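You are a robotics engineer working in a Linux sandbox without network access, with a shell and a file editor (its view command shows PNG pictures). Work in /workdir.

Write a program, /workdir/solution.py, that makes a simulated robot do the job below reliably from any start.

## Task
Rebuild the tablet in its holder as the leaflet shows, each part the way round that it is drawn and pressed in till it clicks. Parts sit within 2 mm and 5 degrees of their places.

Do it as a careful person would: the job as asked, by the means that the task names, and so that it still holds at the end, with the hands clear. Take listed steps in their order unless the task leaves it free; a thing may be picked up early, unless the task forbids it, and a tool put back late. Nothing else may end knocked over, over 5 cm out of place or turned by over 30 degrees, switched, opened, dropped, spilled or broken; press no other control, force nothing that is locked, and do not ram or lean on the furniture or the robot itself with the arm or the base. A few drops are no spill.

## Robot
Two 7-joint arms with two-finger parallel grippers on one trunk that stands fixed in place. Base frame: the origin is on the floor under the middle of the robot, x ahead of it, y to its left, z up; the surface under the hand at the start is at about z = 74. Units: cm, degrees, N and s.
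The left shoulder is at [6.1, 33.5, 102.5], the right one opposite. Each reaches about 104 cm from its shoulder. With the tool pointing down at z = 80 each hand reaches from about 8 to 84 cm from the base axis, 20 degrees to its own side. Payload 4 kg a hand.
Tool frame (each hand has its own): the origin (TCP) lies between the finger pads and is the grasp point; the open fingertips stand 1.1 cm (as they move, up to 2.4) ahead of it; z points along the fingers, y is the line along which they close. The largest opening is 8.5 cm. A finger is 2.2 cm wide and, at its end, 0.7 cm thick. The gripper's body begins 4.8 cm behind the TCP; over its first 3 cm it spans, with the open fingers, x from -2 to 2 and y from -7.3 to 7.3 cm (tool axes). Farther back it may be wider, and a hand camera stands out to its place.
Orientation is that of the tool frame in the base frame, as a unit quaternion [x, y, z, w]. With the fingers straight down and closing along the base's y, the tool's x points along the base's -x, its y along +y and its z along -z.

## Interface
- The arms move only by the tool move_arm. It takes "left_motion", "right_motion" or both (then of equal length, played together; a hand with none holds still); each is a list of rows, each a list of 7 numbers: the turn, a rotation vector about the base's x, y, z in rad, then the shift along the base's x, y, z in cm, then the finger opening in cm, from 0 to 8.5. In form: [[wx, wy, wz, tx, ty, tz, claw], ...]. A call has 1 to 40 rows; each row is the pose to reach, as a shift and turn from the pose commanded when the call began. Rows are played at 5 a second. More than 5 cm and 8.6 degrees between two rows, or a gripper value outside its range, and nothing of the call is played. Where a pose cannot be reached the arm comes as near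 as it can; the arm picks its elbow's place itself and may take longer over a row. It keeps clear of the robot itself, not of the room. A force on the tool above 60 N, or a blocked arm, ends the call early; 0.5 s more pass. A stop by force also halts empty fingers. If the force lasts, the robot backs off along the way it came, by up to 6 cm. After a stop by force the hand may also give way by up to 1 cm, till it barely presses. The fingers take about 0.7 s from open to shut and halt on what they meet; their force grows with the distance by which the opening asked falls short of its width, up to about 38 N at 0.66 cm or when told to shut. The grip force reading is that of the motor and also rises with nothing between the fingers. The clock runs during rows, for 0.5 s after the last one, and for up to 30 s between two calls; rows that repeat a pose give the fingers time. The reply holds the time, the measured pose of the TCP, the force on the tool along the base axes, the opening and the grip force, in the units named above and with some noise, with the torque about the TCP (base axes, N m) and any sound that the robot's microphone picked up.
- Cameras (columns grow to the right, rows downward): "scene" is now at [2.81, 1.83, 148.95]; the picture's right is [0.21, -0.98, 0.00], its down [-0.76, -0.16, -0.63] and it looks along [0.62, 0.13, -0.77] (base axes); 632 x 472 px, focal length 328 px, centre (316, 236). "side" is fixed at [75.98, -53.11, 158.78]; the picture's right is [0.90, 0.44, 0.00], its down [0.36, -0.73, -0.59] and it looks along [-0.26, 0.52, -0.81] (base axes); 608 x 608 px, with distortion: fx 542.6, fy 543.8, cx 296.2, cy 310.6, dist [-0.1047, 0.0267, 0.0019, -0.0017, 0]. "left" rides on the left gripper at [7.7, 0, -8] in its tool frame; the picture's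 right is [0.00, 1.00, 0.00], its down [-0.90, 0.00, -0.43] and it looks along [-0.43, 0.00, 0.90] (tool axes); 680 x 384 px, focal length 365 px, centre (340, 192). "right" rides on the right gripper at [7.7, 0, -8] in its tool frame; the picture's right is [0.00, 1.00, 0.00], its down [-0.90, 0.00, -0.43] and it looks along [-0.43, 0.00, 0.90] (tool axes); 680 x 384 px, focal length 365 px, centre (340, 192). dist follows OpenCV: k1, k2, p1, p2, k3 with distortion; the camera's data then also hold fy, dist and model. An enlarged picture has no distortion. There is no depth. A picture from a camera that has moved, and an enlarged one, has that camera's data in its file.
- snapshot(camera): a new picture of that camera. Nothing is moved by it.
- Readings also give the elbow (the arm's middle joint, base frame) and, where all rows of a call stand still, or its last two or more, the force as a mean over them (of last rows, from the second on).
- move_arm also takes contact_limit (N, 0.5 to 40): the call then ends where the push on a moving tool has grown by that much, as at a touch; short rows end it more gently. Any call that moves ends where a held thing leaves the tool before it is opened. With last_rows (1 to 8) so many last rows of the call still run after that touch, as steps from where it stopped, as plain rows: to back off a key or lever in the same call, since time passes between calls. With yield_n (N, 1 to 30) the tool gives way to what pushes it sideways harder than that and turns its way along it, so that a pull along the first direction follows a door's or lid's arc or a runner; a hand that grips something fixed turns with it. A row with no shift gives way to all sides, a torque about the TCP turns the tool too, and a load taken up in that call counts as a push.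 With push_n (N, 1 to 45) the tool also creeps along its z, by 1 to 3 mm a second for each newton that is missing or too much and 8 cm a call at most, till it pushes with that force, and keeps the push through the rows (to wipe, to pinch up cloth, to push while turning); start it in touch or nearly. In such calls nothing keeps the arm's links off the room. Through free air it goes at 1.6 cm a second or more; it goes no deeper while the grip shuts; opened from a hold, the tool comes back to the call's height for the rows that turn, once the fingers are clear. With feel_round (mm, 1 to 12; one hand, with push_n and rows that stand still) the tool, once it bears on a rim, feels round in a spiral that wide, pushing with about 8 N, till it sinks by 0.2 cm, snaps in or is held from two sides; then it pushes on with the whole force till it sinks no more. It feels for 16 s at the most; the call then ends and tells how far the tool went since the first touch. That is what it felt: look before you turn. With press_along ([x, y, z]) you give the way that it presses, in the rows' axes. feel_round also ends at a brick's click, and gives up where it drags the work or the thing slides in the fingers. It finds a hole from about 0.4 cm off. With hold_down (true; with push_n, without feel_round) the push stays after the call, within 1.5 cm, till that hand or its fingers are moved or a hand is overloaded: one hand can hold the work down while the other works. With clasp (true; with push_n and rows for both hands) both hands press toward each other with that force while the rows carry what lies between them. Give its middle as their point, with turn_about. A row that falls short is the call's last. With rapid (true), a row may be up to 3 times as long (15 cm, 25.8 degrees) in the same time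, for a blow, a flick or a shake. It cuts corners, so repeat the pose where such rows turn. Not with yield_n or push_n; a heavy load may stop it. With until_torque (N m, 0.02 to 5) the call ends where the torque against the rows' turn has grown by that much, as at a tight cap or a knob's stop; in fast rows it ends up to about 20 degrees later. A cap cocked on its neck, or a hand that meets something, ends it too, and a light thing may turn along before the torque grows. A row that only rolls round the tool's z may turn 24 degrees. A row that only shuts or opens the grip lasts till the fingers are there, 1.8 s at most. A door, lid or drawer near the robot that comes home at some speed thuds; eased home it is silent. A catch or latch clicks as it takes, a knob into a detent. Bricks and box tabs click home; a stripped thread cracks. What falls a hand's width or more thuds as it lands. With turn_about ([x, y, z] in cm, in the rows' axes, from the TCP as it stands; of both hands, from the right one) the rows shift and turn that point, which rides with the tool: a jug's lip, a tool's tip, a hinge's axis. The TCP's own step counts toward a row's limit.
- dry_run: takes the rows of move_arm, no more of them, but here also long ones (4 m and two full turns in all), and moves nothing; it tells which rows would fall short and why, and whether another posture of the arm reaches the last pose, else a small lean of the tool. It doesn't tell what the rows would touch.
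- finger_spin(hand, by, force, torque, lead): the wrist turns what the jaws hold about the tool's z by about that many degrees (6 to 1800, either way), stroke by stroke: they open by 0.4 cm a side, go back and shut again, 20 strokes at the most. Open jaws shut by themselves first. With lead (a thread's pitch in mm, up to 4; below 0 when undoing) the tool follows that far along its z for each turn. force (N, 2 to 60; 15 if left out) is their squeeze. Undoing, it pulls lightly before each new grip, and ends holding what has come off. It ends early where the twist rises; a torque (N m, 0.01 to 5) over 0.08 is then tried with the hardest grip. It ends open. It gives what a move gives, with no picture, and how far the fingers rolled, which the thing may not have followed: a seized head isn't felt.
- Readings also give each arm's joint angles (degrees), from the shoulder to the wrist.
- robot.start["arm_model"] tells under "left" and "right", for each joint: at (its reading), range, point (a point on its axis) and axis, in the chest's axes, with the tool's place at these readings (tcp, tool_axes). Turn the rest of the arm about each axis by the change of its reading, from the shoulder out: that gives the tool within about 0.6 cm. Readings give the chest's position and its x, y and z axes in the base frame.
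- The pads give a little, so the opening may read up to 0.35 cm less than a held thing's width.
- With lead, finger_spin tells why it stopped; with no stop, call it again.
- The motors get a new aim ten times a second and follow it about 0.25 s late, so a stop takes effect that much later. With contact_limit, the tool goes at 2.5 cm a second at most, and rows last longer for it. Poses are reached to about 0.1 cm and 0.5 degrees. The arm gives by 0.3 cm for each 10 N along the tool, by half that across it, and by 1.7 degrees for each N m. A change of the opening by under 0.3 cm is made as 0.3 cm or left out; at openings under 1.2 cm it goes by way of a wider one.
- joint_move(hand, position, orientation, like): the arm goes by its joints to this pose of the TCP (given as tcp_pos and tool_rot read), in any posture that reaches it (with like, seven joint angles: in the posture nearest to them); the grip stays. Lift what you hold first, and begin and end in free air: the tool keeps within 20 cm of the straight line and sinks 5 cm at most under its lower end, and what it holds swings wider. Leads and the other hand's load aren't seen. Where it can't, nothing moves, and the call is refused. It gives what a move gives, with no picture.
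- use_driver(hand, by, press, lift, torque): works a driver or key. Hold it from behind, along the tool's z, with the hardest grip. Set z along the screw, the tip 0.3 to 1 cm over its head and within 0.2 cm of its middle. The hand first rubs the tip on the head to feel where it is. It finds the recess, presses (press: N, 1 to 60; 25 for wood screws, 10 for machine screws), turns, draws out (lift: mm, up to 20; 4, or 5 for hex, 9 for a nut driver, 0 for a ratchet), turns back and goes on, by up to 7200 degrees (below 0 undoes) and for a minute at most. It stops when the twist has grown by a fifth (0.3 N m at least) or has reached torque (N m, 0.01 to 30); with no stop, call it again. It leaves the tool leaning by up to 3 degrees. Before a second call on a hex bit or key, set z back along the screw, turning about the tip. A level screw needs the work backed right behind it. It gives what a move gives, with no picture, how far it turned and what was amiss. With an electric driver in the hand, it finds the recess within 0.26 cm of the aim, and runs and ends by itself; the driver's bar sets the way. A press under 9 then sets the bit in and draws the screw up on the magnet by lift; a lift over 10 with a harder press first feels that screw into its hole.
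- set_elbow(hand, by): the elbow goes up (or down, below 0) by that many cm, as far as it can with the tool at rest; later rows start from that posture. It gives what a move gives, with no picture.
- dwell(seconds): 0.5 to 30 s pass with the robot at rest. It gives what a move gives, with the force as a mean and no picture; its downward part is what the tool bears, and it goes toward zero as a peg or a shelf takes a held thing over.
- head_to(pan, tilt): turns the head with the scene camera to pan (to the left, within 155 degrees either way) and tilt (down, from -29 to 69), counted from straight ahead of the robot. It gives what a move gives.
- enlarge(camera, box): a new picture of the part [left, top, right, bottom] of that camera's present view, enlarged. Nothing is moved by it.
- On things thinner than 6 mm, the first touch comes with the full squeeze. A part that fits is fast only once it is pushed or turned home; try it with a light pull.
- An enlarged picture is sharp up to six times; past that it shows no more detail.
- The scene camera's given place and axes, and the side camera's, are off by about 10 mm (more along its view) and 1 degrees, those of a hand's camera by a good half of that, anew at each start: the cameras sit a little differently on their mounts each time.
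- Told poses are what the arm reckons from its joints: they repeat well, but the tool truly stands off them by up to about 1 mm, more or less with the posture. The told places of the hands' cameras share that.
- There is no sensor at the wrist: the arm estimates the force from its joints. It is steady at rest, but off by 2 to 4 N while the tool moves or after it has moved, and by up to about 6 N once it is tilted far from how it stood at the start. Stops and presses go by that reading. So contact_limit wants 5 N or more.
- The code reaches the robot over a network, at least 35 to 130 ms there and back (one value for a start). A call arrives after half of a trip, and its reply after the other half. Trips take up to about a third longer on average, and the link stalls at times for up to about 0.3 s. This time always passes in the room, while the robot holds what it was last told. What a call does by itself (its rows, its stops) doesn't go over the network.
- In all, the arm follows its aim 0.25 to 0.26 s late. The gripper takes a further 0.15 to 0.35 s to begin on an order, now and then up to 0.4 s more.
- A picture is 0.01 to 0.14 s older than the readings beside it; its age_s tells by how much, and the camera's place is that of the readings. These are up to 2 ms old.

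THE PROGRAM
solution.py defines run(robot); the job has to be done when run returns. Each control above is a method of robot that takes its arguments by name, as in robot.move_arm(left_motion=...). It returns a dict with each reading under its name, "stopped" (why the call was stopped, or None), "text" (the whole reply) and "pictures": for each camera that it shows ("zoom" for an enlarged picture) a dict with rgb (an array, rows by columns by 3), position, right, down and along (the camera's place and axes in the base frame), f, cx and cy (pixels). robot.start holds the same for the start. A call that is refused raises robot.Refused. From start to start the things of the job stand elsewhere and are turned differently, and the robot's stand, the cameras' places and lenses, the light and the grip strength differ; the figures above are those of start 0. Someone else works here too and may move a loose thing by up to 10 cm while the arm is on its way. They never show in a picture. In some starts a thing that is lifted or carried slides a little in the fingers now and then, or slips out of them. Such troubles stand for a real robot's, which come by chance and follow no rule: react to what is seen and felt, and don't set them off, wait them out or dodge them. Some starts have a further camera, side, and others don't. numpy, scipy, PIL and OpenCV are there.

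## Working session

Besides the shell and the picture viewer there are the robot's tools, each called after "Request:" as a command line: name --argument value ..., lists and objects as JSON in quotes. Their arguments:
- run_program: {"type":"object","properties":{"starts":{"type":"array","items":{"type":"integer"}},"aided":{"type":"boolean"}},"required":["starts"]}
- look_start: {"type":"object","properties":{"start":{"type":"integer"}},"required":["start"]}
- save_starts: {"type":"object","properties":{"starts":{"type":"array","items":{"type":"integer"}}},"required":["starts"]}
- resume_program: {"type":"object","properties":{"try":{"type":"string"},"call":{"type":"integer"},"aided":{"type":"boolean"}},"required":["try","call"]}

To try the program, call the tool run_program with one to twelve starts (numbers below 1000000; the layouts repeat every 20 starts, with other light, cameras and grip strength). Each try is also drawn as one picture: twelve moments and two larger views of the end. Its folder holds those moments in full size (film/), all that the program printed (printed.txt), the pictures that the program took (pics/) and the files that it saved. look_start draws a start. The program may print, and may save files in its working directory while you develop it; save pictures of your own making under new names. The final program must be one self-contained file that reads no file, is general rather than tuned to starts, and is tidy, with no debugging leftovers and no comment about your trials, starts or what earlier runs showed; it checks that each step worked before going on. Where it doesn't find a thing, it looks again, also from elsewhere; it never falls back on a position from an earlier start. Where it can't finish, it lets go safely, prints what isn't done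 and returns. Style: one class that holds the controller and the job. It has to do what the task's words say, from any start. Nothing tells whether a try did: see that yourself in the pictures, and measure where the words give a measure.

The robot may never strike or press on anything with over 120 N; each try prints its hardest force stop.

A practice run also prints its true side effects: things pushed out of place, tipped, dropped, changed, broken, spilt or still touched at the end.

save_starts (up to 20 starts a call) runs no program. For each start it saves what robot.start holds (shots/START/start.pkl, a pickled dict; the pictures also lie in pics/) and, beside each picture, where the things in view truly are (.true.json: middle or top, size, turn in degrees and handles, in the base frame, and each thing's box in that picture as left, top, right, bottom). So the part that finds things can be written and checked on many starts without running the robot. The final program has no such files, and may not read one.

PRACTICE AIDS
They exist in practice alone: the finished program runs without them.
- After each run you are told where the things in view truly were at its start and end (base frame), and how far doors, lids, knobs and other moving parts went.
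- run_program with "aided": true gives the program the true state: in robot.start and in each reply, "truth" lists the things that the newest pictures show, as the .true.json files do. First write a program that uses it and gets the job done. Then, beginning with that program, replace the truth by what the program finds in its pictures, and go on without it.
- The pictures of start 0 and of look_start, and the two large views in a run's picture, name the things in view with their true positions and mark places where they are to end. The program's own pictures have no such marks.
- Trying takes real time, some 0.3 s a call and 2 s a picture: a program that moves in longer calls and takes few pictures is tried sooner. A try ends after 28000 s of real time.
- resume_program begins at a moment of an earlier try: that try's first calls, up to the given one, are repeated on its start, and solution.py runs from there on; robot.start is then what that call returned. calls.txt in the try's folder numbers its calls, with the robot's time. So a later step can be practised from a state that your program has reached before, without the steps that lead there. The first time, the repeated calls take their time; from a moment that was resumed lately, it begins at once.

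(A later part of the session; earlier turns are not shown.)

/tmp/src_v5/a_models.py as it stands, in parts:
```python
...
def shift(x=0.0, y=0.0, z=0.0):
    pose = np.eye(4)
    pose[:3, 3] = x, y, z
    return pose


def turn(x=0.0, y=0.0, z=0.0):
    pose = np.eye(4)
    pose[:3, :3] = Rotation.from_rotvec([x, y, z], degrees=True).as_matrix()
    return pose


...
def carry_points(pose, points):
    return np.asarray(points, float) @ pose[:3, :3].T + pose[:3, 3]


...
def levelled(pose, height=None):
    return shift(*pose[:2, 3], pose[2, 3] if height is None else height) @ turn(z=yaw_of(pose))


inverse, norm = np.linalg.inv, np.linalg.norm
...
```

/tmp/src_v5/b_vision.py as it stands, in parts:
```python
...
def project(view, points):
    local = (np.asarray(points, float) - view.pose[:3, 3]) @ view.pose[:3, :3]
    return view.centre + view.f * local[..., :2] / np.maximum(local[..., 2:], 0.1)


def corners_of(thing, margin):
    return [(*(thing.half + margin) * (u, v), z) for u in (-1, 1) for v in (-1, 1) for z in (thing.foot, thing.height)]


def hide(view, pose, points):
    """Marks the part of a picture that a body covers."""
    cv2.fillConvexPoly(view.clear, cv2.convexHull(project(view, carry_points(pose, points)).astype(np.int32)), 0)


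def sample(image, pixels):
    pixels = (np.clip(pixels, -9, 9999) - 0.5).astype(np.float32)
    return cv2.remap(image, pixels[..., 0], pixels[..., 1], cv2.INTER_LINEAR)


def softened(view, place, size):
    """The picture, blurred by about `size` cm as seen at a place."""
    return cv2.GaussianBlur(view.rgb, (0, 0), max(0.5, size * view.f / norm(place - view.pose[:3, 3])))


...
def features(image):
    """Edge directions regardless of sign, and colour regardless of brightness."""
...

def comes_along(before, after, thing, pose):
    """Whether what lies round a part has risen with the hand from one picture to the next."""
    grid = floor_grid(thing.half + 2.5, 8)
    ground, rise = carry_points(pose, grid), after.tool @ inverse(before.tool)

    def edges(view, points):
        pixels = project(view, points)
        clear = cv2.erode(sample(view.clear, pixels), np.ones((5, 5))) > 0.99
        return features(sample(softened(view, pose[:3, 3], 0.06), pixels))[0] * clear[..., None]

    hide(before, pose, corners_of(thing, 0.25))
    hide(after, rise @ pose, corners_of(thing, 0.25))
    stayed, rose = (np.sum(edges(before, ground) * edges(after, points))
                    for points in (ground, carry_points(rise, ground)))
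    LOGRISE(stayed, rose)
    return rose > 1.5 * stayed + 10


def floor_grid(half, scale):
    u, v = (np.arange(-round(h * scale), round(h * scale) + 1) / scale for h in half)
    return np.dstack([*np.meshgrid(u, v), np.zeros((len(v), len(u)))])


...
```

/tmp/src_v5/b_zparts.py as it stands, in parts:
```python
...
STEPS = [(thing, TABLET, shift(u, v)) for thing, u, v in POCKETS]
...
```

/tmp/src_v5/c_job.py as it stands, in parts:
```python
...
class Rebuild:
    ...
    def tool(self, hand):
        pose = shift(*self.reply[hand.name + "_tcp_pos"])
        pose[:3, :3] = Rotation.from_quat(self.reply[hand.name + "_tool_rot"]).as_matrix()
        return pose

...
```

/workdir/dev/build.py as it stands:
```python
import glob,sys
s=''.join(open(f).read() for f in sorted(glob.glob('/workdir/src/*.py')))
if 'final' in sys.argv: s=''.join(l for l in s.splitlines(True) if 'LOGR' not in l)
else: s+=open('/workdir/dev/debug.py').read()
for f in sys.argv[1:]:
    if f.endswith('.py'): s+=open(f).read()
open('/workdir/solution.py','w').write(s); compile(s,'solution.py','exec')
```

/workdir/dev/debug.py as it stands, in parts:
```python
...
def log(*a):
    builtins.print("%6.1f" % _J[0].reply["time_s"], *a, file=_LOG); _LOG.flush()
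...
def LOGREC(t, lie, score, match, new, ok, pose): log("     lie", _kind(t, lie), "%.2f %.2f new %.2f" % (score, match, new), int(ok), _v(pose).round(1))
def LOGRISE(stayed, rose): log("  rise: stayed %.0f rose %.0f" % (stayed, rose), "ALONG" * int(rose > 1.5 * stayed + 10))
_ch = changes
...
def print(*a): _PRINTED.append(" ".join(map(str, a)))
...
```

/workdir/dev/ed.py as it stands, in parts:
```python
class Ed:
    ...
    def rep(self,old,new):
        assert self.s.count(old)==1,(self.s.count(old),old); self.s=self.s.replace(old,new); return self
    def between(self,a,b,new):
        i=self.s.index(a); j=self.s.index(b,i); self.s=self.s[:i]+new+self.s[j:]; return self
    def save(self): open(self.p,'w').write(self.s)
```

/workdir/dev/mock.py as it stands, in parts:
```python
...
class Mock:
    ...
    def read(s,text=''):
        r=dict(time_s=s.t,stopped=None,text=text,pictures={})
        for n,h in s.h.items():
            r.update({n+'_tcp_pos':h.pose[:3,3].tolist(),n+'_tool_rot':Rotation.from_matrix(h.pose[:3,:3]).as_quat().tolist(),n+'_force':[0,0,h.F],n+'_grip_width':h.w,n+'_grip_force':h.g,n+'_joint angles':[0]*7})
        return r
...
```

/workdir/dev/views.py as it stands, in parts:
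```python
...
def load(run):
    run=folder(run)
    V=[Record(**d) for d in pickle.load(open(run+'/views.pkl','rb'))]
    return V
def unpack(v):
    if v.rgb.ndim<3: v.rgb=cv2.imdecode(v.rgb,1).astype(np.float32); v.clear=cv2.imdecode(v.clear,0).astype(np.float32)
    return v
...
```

```bash
cd /workdir && cat /tmp/t11.py; echo ----; cat dev/t10.py; echo ----; cat dev/views.py; echo ----; cat dev/lib.py; echo ---; cat dev/mock.py
```

```text
exec(open('/workdir/dev/views.py').read().split("if __name__")[0])
pairs=pickle.load(open('/tmp/pairs.pkl','rb')); out=[]
for run,s,a,b in pairs:
    unpack(a); unpack(b); thing=STEPS[s][0]
    pose=levelled(a.tool@shift(z=2.35)); rise=b.tool@inverse(a.tool)
    ground=carry_points(pose,floor_grid(thing.half.max()+np.array([3.5,3.5]),8))
    def E(v,pts):
        px=project(v,pts); return features(sample(softened(v,pose[:3,3],0.06),px))[0], cv2.erode(sample(v.clear,px),np.ones((5,5)))>0.99
    (e0,c0),(e1,c1),(e2,c2)=E(a,ground),E(b,ground),E(b,carry_points(rise,ground)); c=c0&c1&c2
    st,ro=[np.sum((e0-e)[c]**2) for e in (e1,e2)]
    out.append((st/(ro+3),run,s,int(a.t),st,ro,a,b))
out.sort(key=lambda e:-e[0])
for o in out[:16]: print('%.2f'%o[0],o[1:4],'%.0f %.0f'%o[4:6])
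print(np.percentile([o[0] for o in out],[10,50,75,90]))
ims=[]
for o in out[:8]:
    for v in o[6:]:
        im=cv2.resize(v.rgb.astype(np.uint8),None,fx=.5,fy=.5,interpolation=cv2.INTER_AREA); cv2.putText(im,'%s #%d %d'%o[1:4],(3,14),0,0.45,(255,255,0),1); ims.append(im)
tile(ims,4)
----
# offline test of the lift guard
exec(open('/workdir/dev/views.py').read().split("if __name__")[0])
P={p.name:p for p,_,_ in STEPS}; pairs=[]
for run in sys.argv[1:]:
    V=load(run); L=[l.split() for l in open(folder(run)+'/log.txt')]
    steps=[(float(w[0]),int(w[2])) for w in L if len(w)>2 and w[1]=='STEP']
    G=[v for v in V if ' grasp ' in v.tag]
    for a,b in zip(G,G[1:]):
        if b.t-a.t<3 and 0.3<b.tool[2,3]-a.tool[2,3]<2: pairs.append((run,[s for t,s in steps if t<=a.t][-1],a,b))
pickle.dump(pairs,open('/tmp/pairs.pkl','wb')); print(len(pairs))
----
# usage: views.py RUN COLS SCALE  index|a-b|word ...
exec(open('/workdir/dev/lib.py').read())
def folder(run):
    if run=='-': return sorted(glob.glob('/workdir/runs/*'))[-1]
    n,_,st=run.partition(':')
    return glob.glob('/workdir/runs/%03d_*%s'%(int(n),'start'+st if st else ''))[0]
def load(run):
    run=folder(run)
    V=[Record(**d) for d in pickle.load(open(run+'/views.pkl','rb'))]
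    return V
def unpack(v):
    if v.rgb.ndim<3: v.rgb=cv2.imdecode(v.rgb,1).astype(np.float32); v.clear=cv2.imdecode(v.clear,0).astype(np.float32)
    return v
if __name__=='__main__':
    V=load(sys.argv[1]); cols=int(sys.argv[2]); k=float(sys.argv[3]); sel=[]
    for a in sys.argv[4:]:
        if a.isdigit(): sel.append(V[int(a)])
        elif a[0].isdigit(): i,j=map(int,a.split('-')); sel+=V[i:j+1]
        else: sel+=[v for v in V if all(w in v.tag for w in a.split('+'))]
    ims=[]
    for v in sel:
        unpack(v); im=cv2.resize(v.rgb.astype(np.uint8),None,fx=k,fy=k,interpolation=cv2.INTER_AREA if k<1 else cv2.INTER_CUBIC)
        cs,_=cv2.findContours(cv2.resize(v.clear,im.shape[1::-1]).astype(np.uint8),cv2.RETR_LIST,cv2.CHAIN_APPROX_SIMPLE); cv2.drawContours(im,cs,-1,(0,160,0),1)
        if hasattr(v,'best'): overlay(v,v.best[0],v.best[1],k,im=im)
        cv2.putText(im,v.tag+(' %.2f'%v.best[2] if hasattr(v,'best') else ''),(3,14),0,0.45,(255,255,0),1); ims.append(im)
    tile(ims,cols)
----
import pickle, json, glob, time, sys, os
src=''.join(open(f).read() for f in sorted(glob.glob('/workdir/src/[ab]_*.py')))
exec(compile(src,'src','exec'))
np.set_printoptions(precision=3,suppress=True,linewidth=200)
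def mkview(p,c=np.zeros(6),hide=True):
    R=np.array([p['right'],p['down'],p['along']],float).T; u,_,vt=np.linalg.svd(R)
    T=np.eye(4); T[:3,:3]=u@vt; T[:3,3]=p['position']; T=T@from_vector(np.r_[c[:3],np.degrees(c[3:])])
    clear=np.zeros(p['rgb'].shape[:2],np.float32); clear[3:-3,3:-3]=1
    if hide and p['f']<370: clear[240:,:245]=0; clear[240:,435:]=0
    return Record(rgb=p['rgb'].astype(np.float32),pose=T,f=p['f'],centre=np.array([p['cx'],p['cy']]),clear=clear)
def overlay(view,edges,pose,k=1,col=(255,0,255),im=None):
    if im is None: im=cv2.resize(np.clip(view.rgb,0,255).astype(np.uint8),None,fx=k,fy=k,interpolation=cv2.INTER_CUBIC)
    rays=edges[:,:3]-carry_points(inverse(pose),view.pose[:3,3]); facing=-np.sum(rays*edges[:,3:6],1)/norm(rays,axis=1)
    for p in project(view,carry_points(pose,edges[(edges[:,6]==0)|(facing>0.2),:3])):
        cv2.circle(im,(int((p[0]*k-.5)*16),int((p[1]*k-.5)*16)),12,col,-1,cv2.LINE_AA,4)
    return im
def tile(ims,cols,f='/workdir/dev/a.png'):
    ims=list(ims)
    while len(ims)%cols: ims.append(ims[0]*0)
    cv2.imwrite(f,np.vstack([np.hstack(ims[i:i+cols]) for i in range(0,len(ims),cols)])[...,::-1])
cL=np.load('/workdir/dev/cam0_left.npy'); cR=np.load('/workdir/dev/cam0_right.npy')
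---
# kinematic mock for smoke tests. usage: mock.py START [fault words: slip=N move=N off=N]
import sys,os,json,glob,time
os.makedirs('/tmp/mock%s'%sys.argv[1],exist_ok=True); os.chdir('/tmp/mock%s'%sys.argv[1])
exec(compile(open('/workdir/solution.py').read(),'solution.py','exec'))
F=dict(a.split('=') for a in sys.argv[2:])
NAMES={'antenna module':'antenna','tablet battery':'battery'}
KINDS={s[0].name:s[0] for s in STEPS}
TAB={0:(60,12),9:(70,12),13:(70,7),15:(65,-3)}
class Mock:
    class Refused(Exception): pass
    def __init__(s,n):
        seen={}
        for f in glob.glob('/workdir/shots/%d/pics/*.true.json'%n):
            d=json.load(open(f)); d=d['things'] if isinstance(d,dict) else d
            for t in d: seen[(t['name'],tuple(t['centre']))]=t
        s.parts=[]
        for t in seen.values():
            k=KINDS[NAMES.get(t['name'],t['name'])]
            s.parts.append(Record(kind=k,pose=shift(*t['centre'][:2],77.25 if k is COVER else 75.51)@turn(z=t['yaw']),seated=False))
        bats=[p for p in s.parts if p.kind is BATTERY]
        s.parts.append(Record(kind=PLATE,pose=shift(*(bats[0].pose[:3,3]+bats[1].pose[:3,3])/2)@turn(z=yaw_of(bats[0].pose))@shift(0,-8.3),seated=False))
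        s.tab=shift(*TAB[n],75.96)@turn(z=-90)
        s.h={n:Record(aim=shift(45,12*k,105)@DOWN,pose=shift(45,12*k,105)@DOWN,w=8.5,held=None,F=0,g=0) for n,k in(('left',1),('right',-1))}
        s.t=0; s.start=s.read(); s.picks=0
    def read(s,text=''):
        r=dict(time_s=s.t,stopped=None,text=text,pictures={})
        for n,h in s.h.items():
            r.update({n+'_tcp_pos':h.pose[:3,3].tolist(),n+'_tool_rot':Rotation.from_matrix(h.pose[:3,:3]).as_quat().tolist(),n+'_force':[0,0,h.F],n+'_grip_width':h.w,n+'_grip_force':h.g,n+'_joint angles':[0]*7})
        return r
    def dwell(s,seconds): return s.read()
    def joint_move(s,hand,position,orientation,like):
        p=shift(*position); p[:3,:3]=Rotation.from_quat(orientation).as_matrix(); s.h[hand].aim=s.h[hand].pose=p; return s.read()
    def seat(s,p):
        c=[(s.tab@(STEPS[0][2] if b is BOARD else STEPS[-3][2] if b is COVER else np.eye(4))@q) for k,b,q in STEPS if k is p.kind]
        return min(c,key=lambda q:norm(q[:3,3]-p.pose[:3,3]))
    def drop(s,p,flip=False):
        if tilt_of(p.pose)>100 or flip:
            p.up=getattr(p,'up',None) or p.kind; p.kind=lies_of(p.up)[int(F.get('lie',1))] if p.kind is p.up else p.up
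        elif tilt_of(p.pose)>45 and hasattr(p,'up'): p.kind=p.up
        if p.kind is not getattr(p,'up',p.kind) or tilt_of(p.pose)>45: p.pose=levelled(p.pose,74.01); return
        q=s.seat(p); d=norm(q[:2,3]-p.pose[:2,3])
        p.pose=levelled(p.pose,q[2,3]+0.1 if d<3 else (76.3 if abs(carry_points(inverse(s.tab),p.pose[:3,3])[:2]/[10.6,6.7]).max()<1 else 74.01)-p.kind.foot)
        if p.kind is COVER and d<4: p.pose=q@shift(0.2,-0.3,0.1)
    def move_arm(s,left_motion=None,right_motion=None,**o):
        text=''
        for n,m in(('left',left_motion),('right',right_motion)):
            if not m: continue
            h=s.h[n]; base=h.aim; assert len(m)<=40
            for r in m:
                s.t+=.2; p=base.copy(); p[:3,:3]=Rotation.from_rotvec(r[:3]).as_matrix()@base[:3,:3]; p[:3,3]+=r[3:6]
                d=to_vector(inverse(h.aim)@p); assert norm(d[:3])<=5 and norm(d[3:])<=8.6 and 0<=r[6]<=8.5,(d,r)
                st=Rebuild.stretch(Record(shoulder=SHOULDER*[1,1 if n=='left' else -1,1]),p)
                if st>73.6: text='short'; builtins.print('SHORT',n,st)
                old=h.pose; h.aim=p; ground,on=74.0,None; pt=carry_points(p,(0,0,2.3))
                if abs(carry_points(inverse(s.tab),pt)[:2]/[10.2,6.3]).max()<1: ground=75.96
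                for q in s.parts:
                    if h.held is None and q.kind is getattr(q,'up',q.kind) and (h.w<0.6 or h.w<2*q.kind.half[0]-1.5 and abs(p[:3,1]@q.pose[:3,0])>.9 and q.kind.spread) and p[2,2]<-.75 and abs(carry_points(inverse(q.pose),pt)[:2]/(q.kind.half+.3)).max()<1 and q.pose[2,3]+q.kind.height>ground: ground,on=q.pose[2,3]+q.kind.height,q
                pen=max(0,ground-lowest(p,h.w)); h.pose=shift(z=pen)@p; was=h.F; h.F=pen*11
                if on and not on.seated and 0<h.F<8 and was>2: on.pose=levelled(levelled(h.pose@DOWN)@inverse(levelled(old@DOWN))@on.pose,on.pose[2,3])
                if on and not on.seated and h.F>15 and norm(s.seat(on)[:2,3]-on.pose[:2,3])<.3: on.seated=True; on.pose=s.seat(on); text+='heard: snap\n'
                if h.held is None:
                    for q in s.parts:
                        l=carry_points(inverse(q.pose),pt)
                        if q.kind is COVER: w=.65; near=r[6]==0 and norm(l-[0,-4.3,-.3])<1.5 and p[2,2]>-.9
                        else: w=1.2 if q.kind is MOTOR else 2*abs((inverse(q.pose)@p)[:2,1])@q.kind.half; near=norm(l[:2])<1.6 and abs(l[2])<.6+1.2*(p[2,2]>-.7)
                        if near and r[6]<w<h.w and not q.seated:
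                            h.held=q; h.w=w; h.g=18; s.picks+=1; h.rel=inverse(h.pose)@q.pose; h.rows=0
                            if q.kind is COVER: h.rel=inverse(shift(*NEAR_EDGE)@SIDEWAYS@shift(0,THICKNESS/2,1.9-tip(THICKNESS)))
                if h.held is None: h.w=r[6]
                else:
                    h.held.pose=h.pose@h.rel; h.rows+=1
                    if F.get('off')==str(s.picks) and r[6]>h.w: h.held.pose=h.held.pose@shift(.5,.3)@turn(z=8)
                    if r[6]>h.w or F.get('slip')==str(s.picks) and h.rows==int(F.get('row',14)): s.drop(h.held,'lie' in F and r[6]<h.w); h.held=None; h.w=r[6]; h.g=0
        s.t+=.5; return s.read(text)
    def snapshot(s,camera): return dict(text='',pictures={camera:s.render(camera,[0,0,680,384])})
    def enlarge(s,camera,box): return dict(text='',pictures={'zoom':s.render(camera,box)})
    def render(s,n,b):
        cam=np.eye(4); cam[:3,:3]=np.array([[0,1,0],[-.9023,0,-.431],[-.431,0,.9023]]).T; cam[:3,3]=7.6,0,-8; cam=s.h[n].pose@cam
        k=680/(b[2]-b[0]); v=Record(pose=cam@shift(.1,-.2,.3),f=365*k,centre=(np.array([340,192])-b[:2])*k)
        im=np.full((768,1360,3),(60,85,140),np.uint8)
        def paint(pose,shapes):
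            for q in shapes:
                o=outline(q,.2)[0]; pts=np.vstack([np.c_[o,np.full(len(o),z)] for z in (q.top,q.top if q.foot is None else q.foot)])
                if q.corner==0: pts=np.array([[*(q.middle+q.half*(a,c)),q.top] for a in(-1,1) for c in(-1,1)])
                for pp,c in ((pts,.7),(pts[pts[:,2]==q.top],1)):
                    px=project(v,carry_points(pose,pp))*2-.5
                    if abs(px).max()<2e4: cv2.fillConvexPoly(im,cv2.convexHull((px*16).astype(np.int32)),[c*x for x in q.colour],cv2.LINE_8,4)
        paint(s.tab,TABLET.shapes+SCREWS)
        for p in sorted(s.parts,key=lambda p:p.pose[2,3]): paint(p.pose,p.kind.shapes)
        im=cv2.GaussianBlur(cv2.resize(im,(680,384),interpolation=cv2.INTER_AREA),(0,0),.6)
        return dict(rgb=im,position=cam[:3,3],right=cam[:3,0],down=cam[:3,1],along=cam[:3,2],f=v.f,cx=v.centre[0],cy=v.centre[1])
m=Mock(int(sys.argv[1])); 'last' in F and STEPS.__setitem__(slice(int(F['last']),-3),[]); run(m); print=builtins.print; print(*_PRINTED,sep='\n'); print('seated',sum(p.seated for p in m.parts),'of',len(m.parts),'t',m.t)
```

```bash
cd /workdir && cat > /tmp/e1.py <<'EOF'
exec(open('/workdir/dev/ed.py').read())
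e=Ed('/workdir/src/b_vision.py')
e.between('def comes_along','def floor_grid','''def comes_along(before, after, thing, pose):
    """Whether what lies round a part has risen with the hand from one picture to the next."""
    ground, rise = carry_points(pose, floor_grid(thing.half + 3.5, 8)), after.tool @ inverse(before.tool)
    hide(before, pose, corners_of(thing, 0.25))
    hide(after, rise @ pose, corners_of(thing, 0.25))
    edges, clear = [], True
    for view, points in (before, ground), (after, ground), (after, carry_points(rise, ground)):
        pixels = project(view, points)
        edges.append(features(sample(softened(view, pose[:3, 3], 0.06), pixels))[0])
        clear &= cv2.erode(sample(view.clear, pixels), np.ones((5, 5))) > 0.99
    unlike_stayed, unlike_rose = (np.sum((edges[0] - later)[clear] ** 2) for later in edges[1:])
    LOGRISE(unlike_stayed, unlike_rose)
    return unlike_stayed > 1.1 * unlike_rose + 3


''').save()
Ed('/workdir/dev/debug.py').rep('log("  rise: stayed %.0f rose %.0f" % (stayed, rose), "ALONG" * int(rose > 1.5 * stayed + 10))','log("  rise: err stayed %.0f rose %.0f" % (stayed, rose), "ALONG" * int(stayed > 1.1 * rose + 3))').save()
EOF
python3 /tmp/e1.py && cat > /tmp/t12.py <<'EOF'
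exec(open('/workdir/dev/views.py').read().split("if __name__")[0])
pairs=pickle.load(open('/tmp/pairs.pkl','rb')); out=[]
for run,s,a,b in pairs:
    unpack(a); unpack(b); thing=STEPS[s][0]
    pose=levelled(a.tool@shift(z=2.35)@turn(y=180))
    if thing.across[0]=='u': pose=pose@turn(z=90)
    def LOGRISE(st,ro): out.append((round(st/(1.1*ro+3),2),run,s,int(a.t),int(st),int(ro)))
    comes_along(a,b,thing,pose)
out.sort(reverse=True); print(len(out)); print(*out[:10],sep='\n')
EOF
python3 /tmp/t12.py; python3 dev/build.py && timeout 500 python3 dev/mock.py 13 | tail -3
```

```text
182
(np.float32(1.97), '35:121', 10, 2747, 69, 29)
(np.float32(1.28), '35:121', 10, 2754, 41, 26)
(np.float32(0.61), '35:137', 2, 451, 3, 2)
(np.float32(0.53), '35:137', 7, 1653, 12, 17)
(np.float32(0.52), '35:121', 4, 695, 1, 0)
(np.float32(0.47), '35:133', 11, 1664, 2, 2)
(np.float32(0.45), '35:126', 1, 358, 2, 2)
(np.float32(0.39), '35:126', 9, 1871, 8, 16)
(np.float32(0.35), '35:133', 4, 800, 9, 23)
(np.float32(0.34), '35:137', 3, 1032, 205, 550)
1 lines; [] ['The tablet is rebuilt.']
The tablet is rebuilt.
seated 17 of 17 t 873.9000000000426
```

Request:
run_program --starts '[41,42,43,44,45,46,47,48]' --aided true

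```text
start 41: the program ran to its end; ended at 1067 s after 768 calls; force stops 0; side effects: none; picture: runs/036_start41/film.png
truly, at the start (base frame, cm): main board middle [66.3, 23.0, 75.7], turned -91.0 degrees; large camera middle [59.7, -21.0, 75.8], turned -83.0 degrees; small camera middle [56.1, -33.0, 75.8], turned -83.0 degrees; card reader middle [62.6, -37.5, 75.7], turned 13.0 degrees; vibration motor middle [49.6, -28.5, 75.7], turned -78.0 degrees; headphone socket middle [54.1, -22.0, 75.8], turned -77.0 degrees; charging board middle [50.6, -34.0, 75.7], turned -78.0 degrees; antenna module middle [60.7, -26.5, 75.7], turned 10.0 degrees; loudspeaker middle [48.6, -23.0, 75.8], turned -79.0 degrees; loudspeaker middle [51.6, -39.5, 75.8], turned -77.0 degrees; tablet battery middle [57.8, 28.0, 75.7], turned -90.0 degrees; tablet battery middle [57.6, 18.4, 75.7], turned -90.0 degrees; wide shield middle [61.6, -32.0, 75.7], turned 11.0 degrees; small shield middle [57.1, -38.5, 75.7], turned -83.0 degrees; back cover middle [78.3, -28.9, 77.0], turned -114.0 degrees; camera window middle [55.1, -27.5, 75.7], turned -82.0 degrees
truly, at the end (base frame, cm): main board middle [69.2, -2.1, 76.2], turned -90.0 degrees; large camera middle [69.4, 5.1, 76.3], turned -92.0 degrees; small camera middle [69.5, -8.9, 76.2], turned -90.0 degrees; card reader middle [66.9, 5.0, 76.2], turned -91.0 degrees; vibration motor middle [64.5, 5.0, 76.2], turned -78.0 degrees; headphone socket middle [69.5, -11.3, 76.2], turned -90.0 degrees; charging board middle [66.6, -11.2, 76.2], turned -90.0 degrees; antenna module middle [64.1, -11.0, 76.2], turned -89.0 degrees; loudspeaker middle [61.2, -11.0, 76.3], turned -90.0 degrees; loudspeaker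 middle [61.2, 5.0, 76.3], turned -90.0 degrees; tablet battery middle [63.5, -6.1, 76.2], turned -90.0 degrees; tablet battery middle [63.5, 0.1, 76.2], turned -90.0 degrees; wide shield middle [69.2, 0.5, 76.3], turned -90.0 degrees; small shield middle [69.2, -3.5, 76.3], turned -90.0 degrees; back cover middle [65.0, -3.0, 76.6], turned -90.0 degrees; camera window middle [69.5, 5.0, 77.0], turned -90.0 degrees
2 lines; [] ['The tablet is rebuilt.']

start 42: the program ran to its end; ended at 1039 s after 761 calls; force stops 0; side effects: none; picture: runs/036_start42/film.png
truly, at the start (base frame, cm): main board middle [60.8, 27.7, 75.7], turned -87.0 degrees; large camera middle [58.1, -18.1, 75.8], turned -100.0 degrees; small camera middle [51.1, -28.5, 75.8], turned -100.0 degrees; card reader middle [56.0, -34.8, 75.7], turned -4.0 degrees; vibration motor middle [46.3, -22.2, 75.7], turned -96.0 degrees; headphone socket middle [52.6, -17.4, 75.8], turned -95.0 degrees; charging board middle [45.6, -27.8, 75.7], turned -96.0 degrees; antenna module middle [57.4, -23.7, 75.7], turned -8.0 degrees; loudspeaker middle [47.0, -16.7, 75.8], turned -96.0 degrees; loudspeaker middle [44.9, -33.3, 75.8], turned -94.0 degrees; tablet battery middle [52.0, 32.1, 75.7], turned -86.0 degrees; tablet battery middle [52.4, 22.5, 75.7], turned -86.0 degrees; wide shield middle [56.7, -29.2, 75.7], turned -7.0 degrees; small shield middle [50.4, -34.1, 75.7], turned -100.0 degrees; back cover middle [82.1, -26.7, 77.0], turned -102.0 degrees; camera window middle [51.9, -23.0, 75.7], turned -100.0 degrees
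truly, at the end (base frame, cm): main board middle [64.2, 2.8, 76.2], turned -90.0 degrees; large camera middle [64.4, 10.0, 76.3], turned -90.0 degrees; small camera middle [64.5, -4.0, 76.2], turned -90.0 degrees; card reader middle [61.9, 10.0, 76.2], turned -91.0 degrees; vibration motor middle [59.5, 10.0, 76.2], turned -97.0 degrees; headphone socket middle [64.5, -6.4, 76.2], turned -90.0 degrees; charging board middle [61.6, -6.2, 76.2], turned -91.0 degrees; antenna module middle [59.1, -6.0, 76.2], turned -91.0 degrees; loudspeaker middle [56.2, -6.0, 76.3], turned -91.0 degrees; loudspeaker middle [56.2, 10.0, 76.3], turned -89.0 degrees; tablet battery middle [58.5, -1.1, 76.2], turned -90.0 degrees; tablet battery middle [58.5, 5.1, 76.2], turned -89.0 degrees; wide shield middle [64.2, 5.4, 76.3], turned -90.0 degrees; small shield middle [64.2, 1.4, 76.3], turned -90.0 degrees; back cover middle [60.0, 2.0, 76.6], turned -90.0 degrees; camera window middle [64.4, 10.0, 77.0], turned -89.0 degrees
2 lines; [] ['The tablet is rebuilt.']

start 43: the program ran to its end; ended at 1174 s after 802 calls; force stops 0; side effects: none; picture: runs/036_start43/film.png
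truly, at the start (base frame, cm): main board middle [68.0, 34.3, 75.7], turned -115.0 degrees; large camera middle [71.6, -17.3, 75.8], turned -115.0 degrees; small camera middle [62.2, -25.5, 75.8], turned -115.0 degrees; card reader middle [65.3, -32.8, 75.7], turned -19.0 degrees; vibration motor middle [59.1, -18.3, 75.7], turned -110.0 degrees; headphone socket middle [66.4, -15.2, 75.8], turned -109.0 degrees; charging board middle [57.0, -23.4, 75.7], turned -110.0 degrees; antenna module middle [69.5, -22.5, 75.7], turned -23.0 degrees; loudspeaker middle [61.2, -13.1, 75.8], turned -111.0 degrees; loudspeaker middle [54.9, -28.6, 75.8], turned -109.0 degrees; tablet battery middle [62.3, 42.3, 75.7], turned -114.0 degrees; tablet battery middle [58.2, 33.6, 75.7], turned -114.0 degrees; wide shield middle [67.4, -27.6, 75.7], turned -21.0 degrees; small shield middle [60.1, -30.7, 75.7], turned -115.0 degrees; back cover middle [86.9, -15.6, 77.0], turned -90.0 degrees; camera window middle [64.3, -20.4, 75.7], turned -115.0 degrees
truly, at the end (base frame, cm): main board middle [69.2, 7.8, 76.2], turned -90.0 degrees; large camera middle [69.4, 15.0, 76.3], turned -90.0 degrees; small camera middle [69.5, 1.0, 76.2], turned -89.0 degrees; card reader middle [66.9, 15.0, 76.2], turned -89.0 degrees; vibration motor middle [64.5, 15.0, 76.2], turned -101.0 degrees; headphone socket middle [69.5, -1.4, 76.2], turned -90.0 degrees; charging board middle [66.6, -1.2, 76.2], turned -89.0 degrees; antenna module middle [64.1, -1.0, 76.2], turned -90.0 degrees; loudspeaker middle [61.2, -1.0, 76.3], turned -91.0 degrees; loudspeaker middle [61.2, 15.0, 76.3], turned -91.0 degrees; tablet battery middle [63.5, 3.9, 76.2], turned -90.0 degrees; tablet battery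 middle [63.5, 10.1, 76.2], turned -90.0 degrees; wide shield middle [69.2, 10.4, 76.3], turned -90.0 degrees; small shield middle [69.2, 6.4, 76.3], turned -90.0 degrees; back cover middle [65.0, 7.0, 76.6], turned -90.0 degrees; camera window middle [69.4, 15.0, 77.0], turned -89.0 degrees
2 lines; [] ['The tablet is rebuilt.']

start 44: the program ran to its end; ended at 1124 s after 797 calls; force stops 0; side effects: none; picture: runs/036_start44/film.png
truly, at the start (base frame, cm): main board middle [67.8, 30.0, 75.7], turned -75.0 degrees; large camera middle [50.1, -20.5, 75.8], turned -62.0 degrees; small camera middle [51.1, -32.9, 75.8], turned -62.0 degrees; card reader middle [58.8, -34.9, 75.7], turned 34.0 degrees; vibration motor middle [43.4, -31.0, 75.7], turned -57.0 degrees; headphone socket middle [45.3, -23.3, 75.8], turned -56.0 degrees; charging board middle [46.3, -35.8, 75.7], turned -57.0 degrees; antenna module middle [53.0, -25.3, 75.7], turned 31.0 degrees; loudspeaker middle [40.5, -26.2, 75.8], turned -58.0 degrees; loudspeaker middle [49.2, -40.6, 75.8], turned -56.0 degrees; tablet battery middle [58.2, 32.4, 75.7], turned -74.0 degrees; tablet battery middle [60.7, 23.1, 75.7], turned -73.0 degrees; wide shield middle [55.9, -30.1, 75.7], turned 32.0 degrees; small shield middle [54.0, -37.7, 75.7], turned -62.0 degrees; back cover middle [77.6, -29.9, 77.0], turned -116.0 degrees; camera window middle [48.2, -28.1, 75.7], turned -61.0 degrees
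truly, at the end (base frame, cm): main board middle [64.2, -2.1, 76.2], turned -90.0 degrees; large camera middle [64.4, 5.1, 76.3], turned -90.0 degrees; small camera middle [64.5, -8.9, 76.2], turned -90.0 degrees; card reader middle [61.9, 5.1, 76.2], turned -90.0 degrees; vibration motor middle [59.5, 5.1, 76.2], turned -56.0 degrees; headphone socket middle [64.5, -11.3, 76.2], turned -90.0 degrees; charging board middle [61.6, -11.1, 76.2], turned -90.0 degrees; antenna module middle [59.1, -10.9, 76.2], turned -90.0 degrees; loudspeaker middle [56.2, -10.9, 76.3], turned -90.0 degrees; loudspeaker middle [56.2, 5.1, 76.3], turned -90.0 degrees; tablet battery middle [58.5, -6.0, 76.2], turned -90.0 degrees; tablet battery middle [58.6, 0.2, 76.2], turned -90.0 degrees; wide shield middle [64.2, 0.5, 76.3], turned -90.0 degrees; small shield middle [64.2, -3.5, 76.3], turned -90.0 degrees; back cover middle [60.0, -2.9, 76.6], turned -90.0 degrees; camera window middle [64.4, 5.1, 77.0], turned -91.0 degrees
4 lines; [] ['The tablet is rebuilt.']

start 45: the simulator could not run this start; take another

start 46: the program ran to its end; ended at 1228 s after 849 calls; force stops 0; side effects: none; picture: runs/036_start46/film.png
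truly, at the start (base frame, cm): main board middle [77.4, 39.7, 75.7], turned -81.0 degrees; large camera middle [73.0, -11.8, 75.8], turned -125.0 degrees; small camera middle [62.2, -18.2, 75.8], turned -126.0 degrees; card reader middle [63.9, -25.9, 75.7], turned -29.0 degrees; vibration motor middle [60.5, -10.5, 75.7], turned -121.0 degrees; headphone socket middle [68.2, -8.8, 75.8], turned -120.0 degrees; charging board middle [57.5, -15.2, 75.7], turned -121.0 degrees; antenna module middle [70.0, -16.5, 75.7], turned -33.0 degrees; loudspeaker middle [63.5, -5.8, 75.8], turned -122.0 degrees; loudspeaker middle [54.5, -19.9, 75.8], turned -119.0 degrees; tablet battery middle [68.2, 43.1, 75.7], turned -80.0 degrees; tablet battery middle [69.7, 33.6, 75.7], turned -80.0 degrees; wide shield middle [66.9, -21.2, 75.7], turned -32.0 degrees; small shield middle [59.2, -22.9, 75.7], turned -125.0 degrees; back cover middle [96.5, -13.6, 77.0], turned -114.0 degrees; camera window middle [65.2, -13.5, 75.7], turned -125.0 degrees
truly, at the end (base frame, cm): main board middle [74.2, 12.8, 76.2], turned -90.0 degrees; large camera middle [74.4, 20.0, 76.3], turned -89.0 degrees; small camera middle [74.5, 6.0, 76.2], turned -88.0 degrees; card reader middle [71.9, 20.0, 76.2], turned -88.0 degrees; vibration motor middle [69.5, 20.0, 76.2], turned -121.0 degrees; headphone socket middle [74.5, 3.6, 76.2], turned -90.0 degrees; charging board middle [71.6, 3.8, 76.2], turned -89.0 degrees; antenna module middle [69.1, 4.0, 76.2], turned -89.0 degrees; loudspeaker middle [66.2, 4.0, 76.3], turned -90.0 degrees; loudspeaker middle [66.2, 20.0, 76.3], turned -89.0 degrees; tablet battery middle [68.5, 8.9, 76.2], turned -90.0 degrees; tablet battery middle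 [68.5, 15.1, 76.2], turned -90.0 degrees; wide shield middle [74.2, 15.4, 76.3], turned -90.0 degrees; small shield middle [74.2, 11.4, 76.3], turned -89.0 degrees; back cover middle [70.0, 12.0, 76.6], turned -90.0 degrees; camera window middle [74.4, 20.0, 77.0], turned -89.0 degrees
1 lines; [] ['The tablet is rebuilt.']

start 47: the program ran to its end; ended at 1006 s after 728 calls; force stops 0; side effects: none; picture: runs/036_start47/film.png
truly, at the start (base frame, cm): main board middle [72.1, 28.0, 75.7], turned -94.0 degrees; large camera middle [57.4, -18.7, 75.8], turned -61.0 degrees; small camera middle [58.4, -31.2, 75.8], turned -62.0 degrees; card reader middle [66.1, -33.0, 75.7], turned 35.0 degrees; vibration motor middle [50.7, -29.3, 75.7], turned -57.0 degrees; headphone socket middle [52.6, -21.6, 75.8], turned -56.0 degrees; charging board middle [53.7, -34.1, 75.7], turned -57.0 degrees; antenna module middle [60.3, -23.5, 75.7], turned 31.0 degrees; loudspeaker middle [47.8, -24.5, 75.8], turned -58.0 degrees; loudspeaker middle [56.6, -38.9, 75.8], turned -55.0 degrees; tablet battery middle [63.9, 33.4, 75.7], turned -92.0 degrees; tablet battery middle [63.3, 23.8, 75.7], turned -92.0 degrees; wide shield middle [63.2, -28.3, 75.7], turned 32.0 degrees; small shield middle [61.4, -36.0, 75.7], turned -61.0 degrees; back cover middle [85.7, -23.4, 77.0], turned -73.0 degrees; camera window middle [55.5, -26.4, 75.7], turned -61.0 degrees
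truly, at the end (base frame, cm): main board middle [64.2, 2.8, 76.2], turned -90.0 degrees; large camera middle [64.4, 10.0, 76.3], turned -91.0 degrees; small camera middle [64.5, -4.0, 76.2], turned -90.0 degrees; card reader middle [61.9, 10.0, 76.2], turned -90.0 degrees; vibration motor middle [59.5, 10.0, 76.2], turned -56.0 degrees; headphone socket middle [64.5, -6.4, 76.2], turned -90.0 degrees; charging board middle [61.6, -6.2, 76.2], turned -90.0 degrees; antenna module middle [59.1, -6.0, 76.2], turned -90.0 degrees; loudspeaker middle [56.2, -6.0, 76.3], turned -90.0 degrees; loudspeaker middle [56.2, 10.0, 76.3], turned -90.0 degrees; tablet battery middle [58.5, -1.1, 76.2], turned -90.0 degrees; tablet battery middle [58.5, 5.1, 76.2], turned -90.0 degrees; wide shield middle [64.2, 5.4, 76.3], turned -90.0 degrees; small shield middle [64.2, 1.4, 76.3], turned -90.0 degrees; back cover middle [60.0, 2.0, 76.6], turned -90.0 degrees; camera window middle [64.4, 10.1, 77.0], turned -90.0 degrees
1 lines; [] ['The tablet is rebuilt.']

start 48: the program ran to its end; ended at 1020 s after 764 calls; force stops 0; side effects: none; picture: runs/036_start48/film.png
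truly, at the start (base frame, cm): main board middle [73.4, 26.0, 75.7], turned -88.0 degrees; large camera middle [63.3, -27.5, 75.8], turned -109.0 degrees; small camera middle [54.8, -36.7, 75.8], turned -109.0 degrees; card reader middle [58.6, -43.7, 75.7], turned -13.0 degrees; vibration motor middle [50.9, -29.8, 75.7], turned -104.0 degrees; headphone socket middle [57.9, -26.0, 75.8], turned -104.0 degrees; charging board middle [49.4, -35.2, 75.7], turned -105.0 degrees; antenna module middle [61.7, -32.9, 75.7], turned -17.0 degrees; loudspeaker middle [52.5, -24.4, 75.8], turned -105.0 degrees; loudspeaker middle [47.8, -40.6, 75.8], turned -103.0 degrees; tablet battery middle [64.6, 30.5, 75.7], turned -87.0 degrees; tablet battery middle [64.9, 20.9, 75.7], turned -86.0 degrees; wide shield middle [60.1, -38.3, 75.7], turned -15.0 degrees; small shield middle [53.2, -42.1, 75.7], turned -109.0 degrees; back cover middle [80.7, -30.2, 77.0], turned -102.0 degrees; camera window middle [56.3, -31.4, 75.7], turned -109.0 degrees
truly, at the end (base frame, cm): main board middle [64.2, -2.2, 76.2], turned -90.0 degrees; large camera middle [64.4, 5.0, 76.3], turned -90.0 degrees; small camera middle [64.5, -9.0, 76.2], turned -90.0 degrees; card reader middle [61.9, 5.0, 76.2], turned -91.0 degrees; vibration motor middle [59.5, 5.0, 76.2], turned -102.0 degrees; headphone socket middle [64.5, -11.4, 76.2], turned -90.0 degrees; charging board middle [61.6, -11.2, 76.2], turned -89.0 degrees; antenna module middle [59.1, -11.0, 76.2], turned -90.0 degrees; loudspeaker middle [56.2, 5.0, 76.3], turned -90.0 degrees; loudspeaker middle [56.2, -11.0, 76.3], turned -90.0 degrees; tablet battery middle [58.5, -6.1, 76.2], turned -90.0 degrees; tablet battery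 middle [58.5, 0.1, 76.2], turned -90.0 degrees; wide shield middle [64.2, 0.4, 76.3], turned -90.0 degrees; small shield middle [64.2, -3.6, 76.3], turned -91.0 degrees; back cover middle [60.0, -3.0, 76.6], turned -90.0 degrees; camera window middle [64.4, 5.0, 77.0], turned -88.0 degrees
1 lines; [] ['The tablet is rebuilt.']
```

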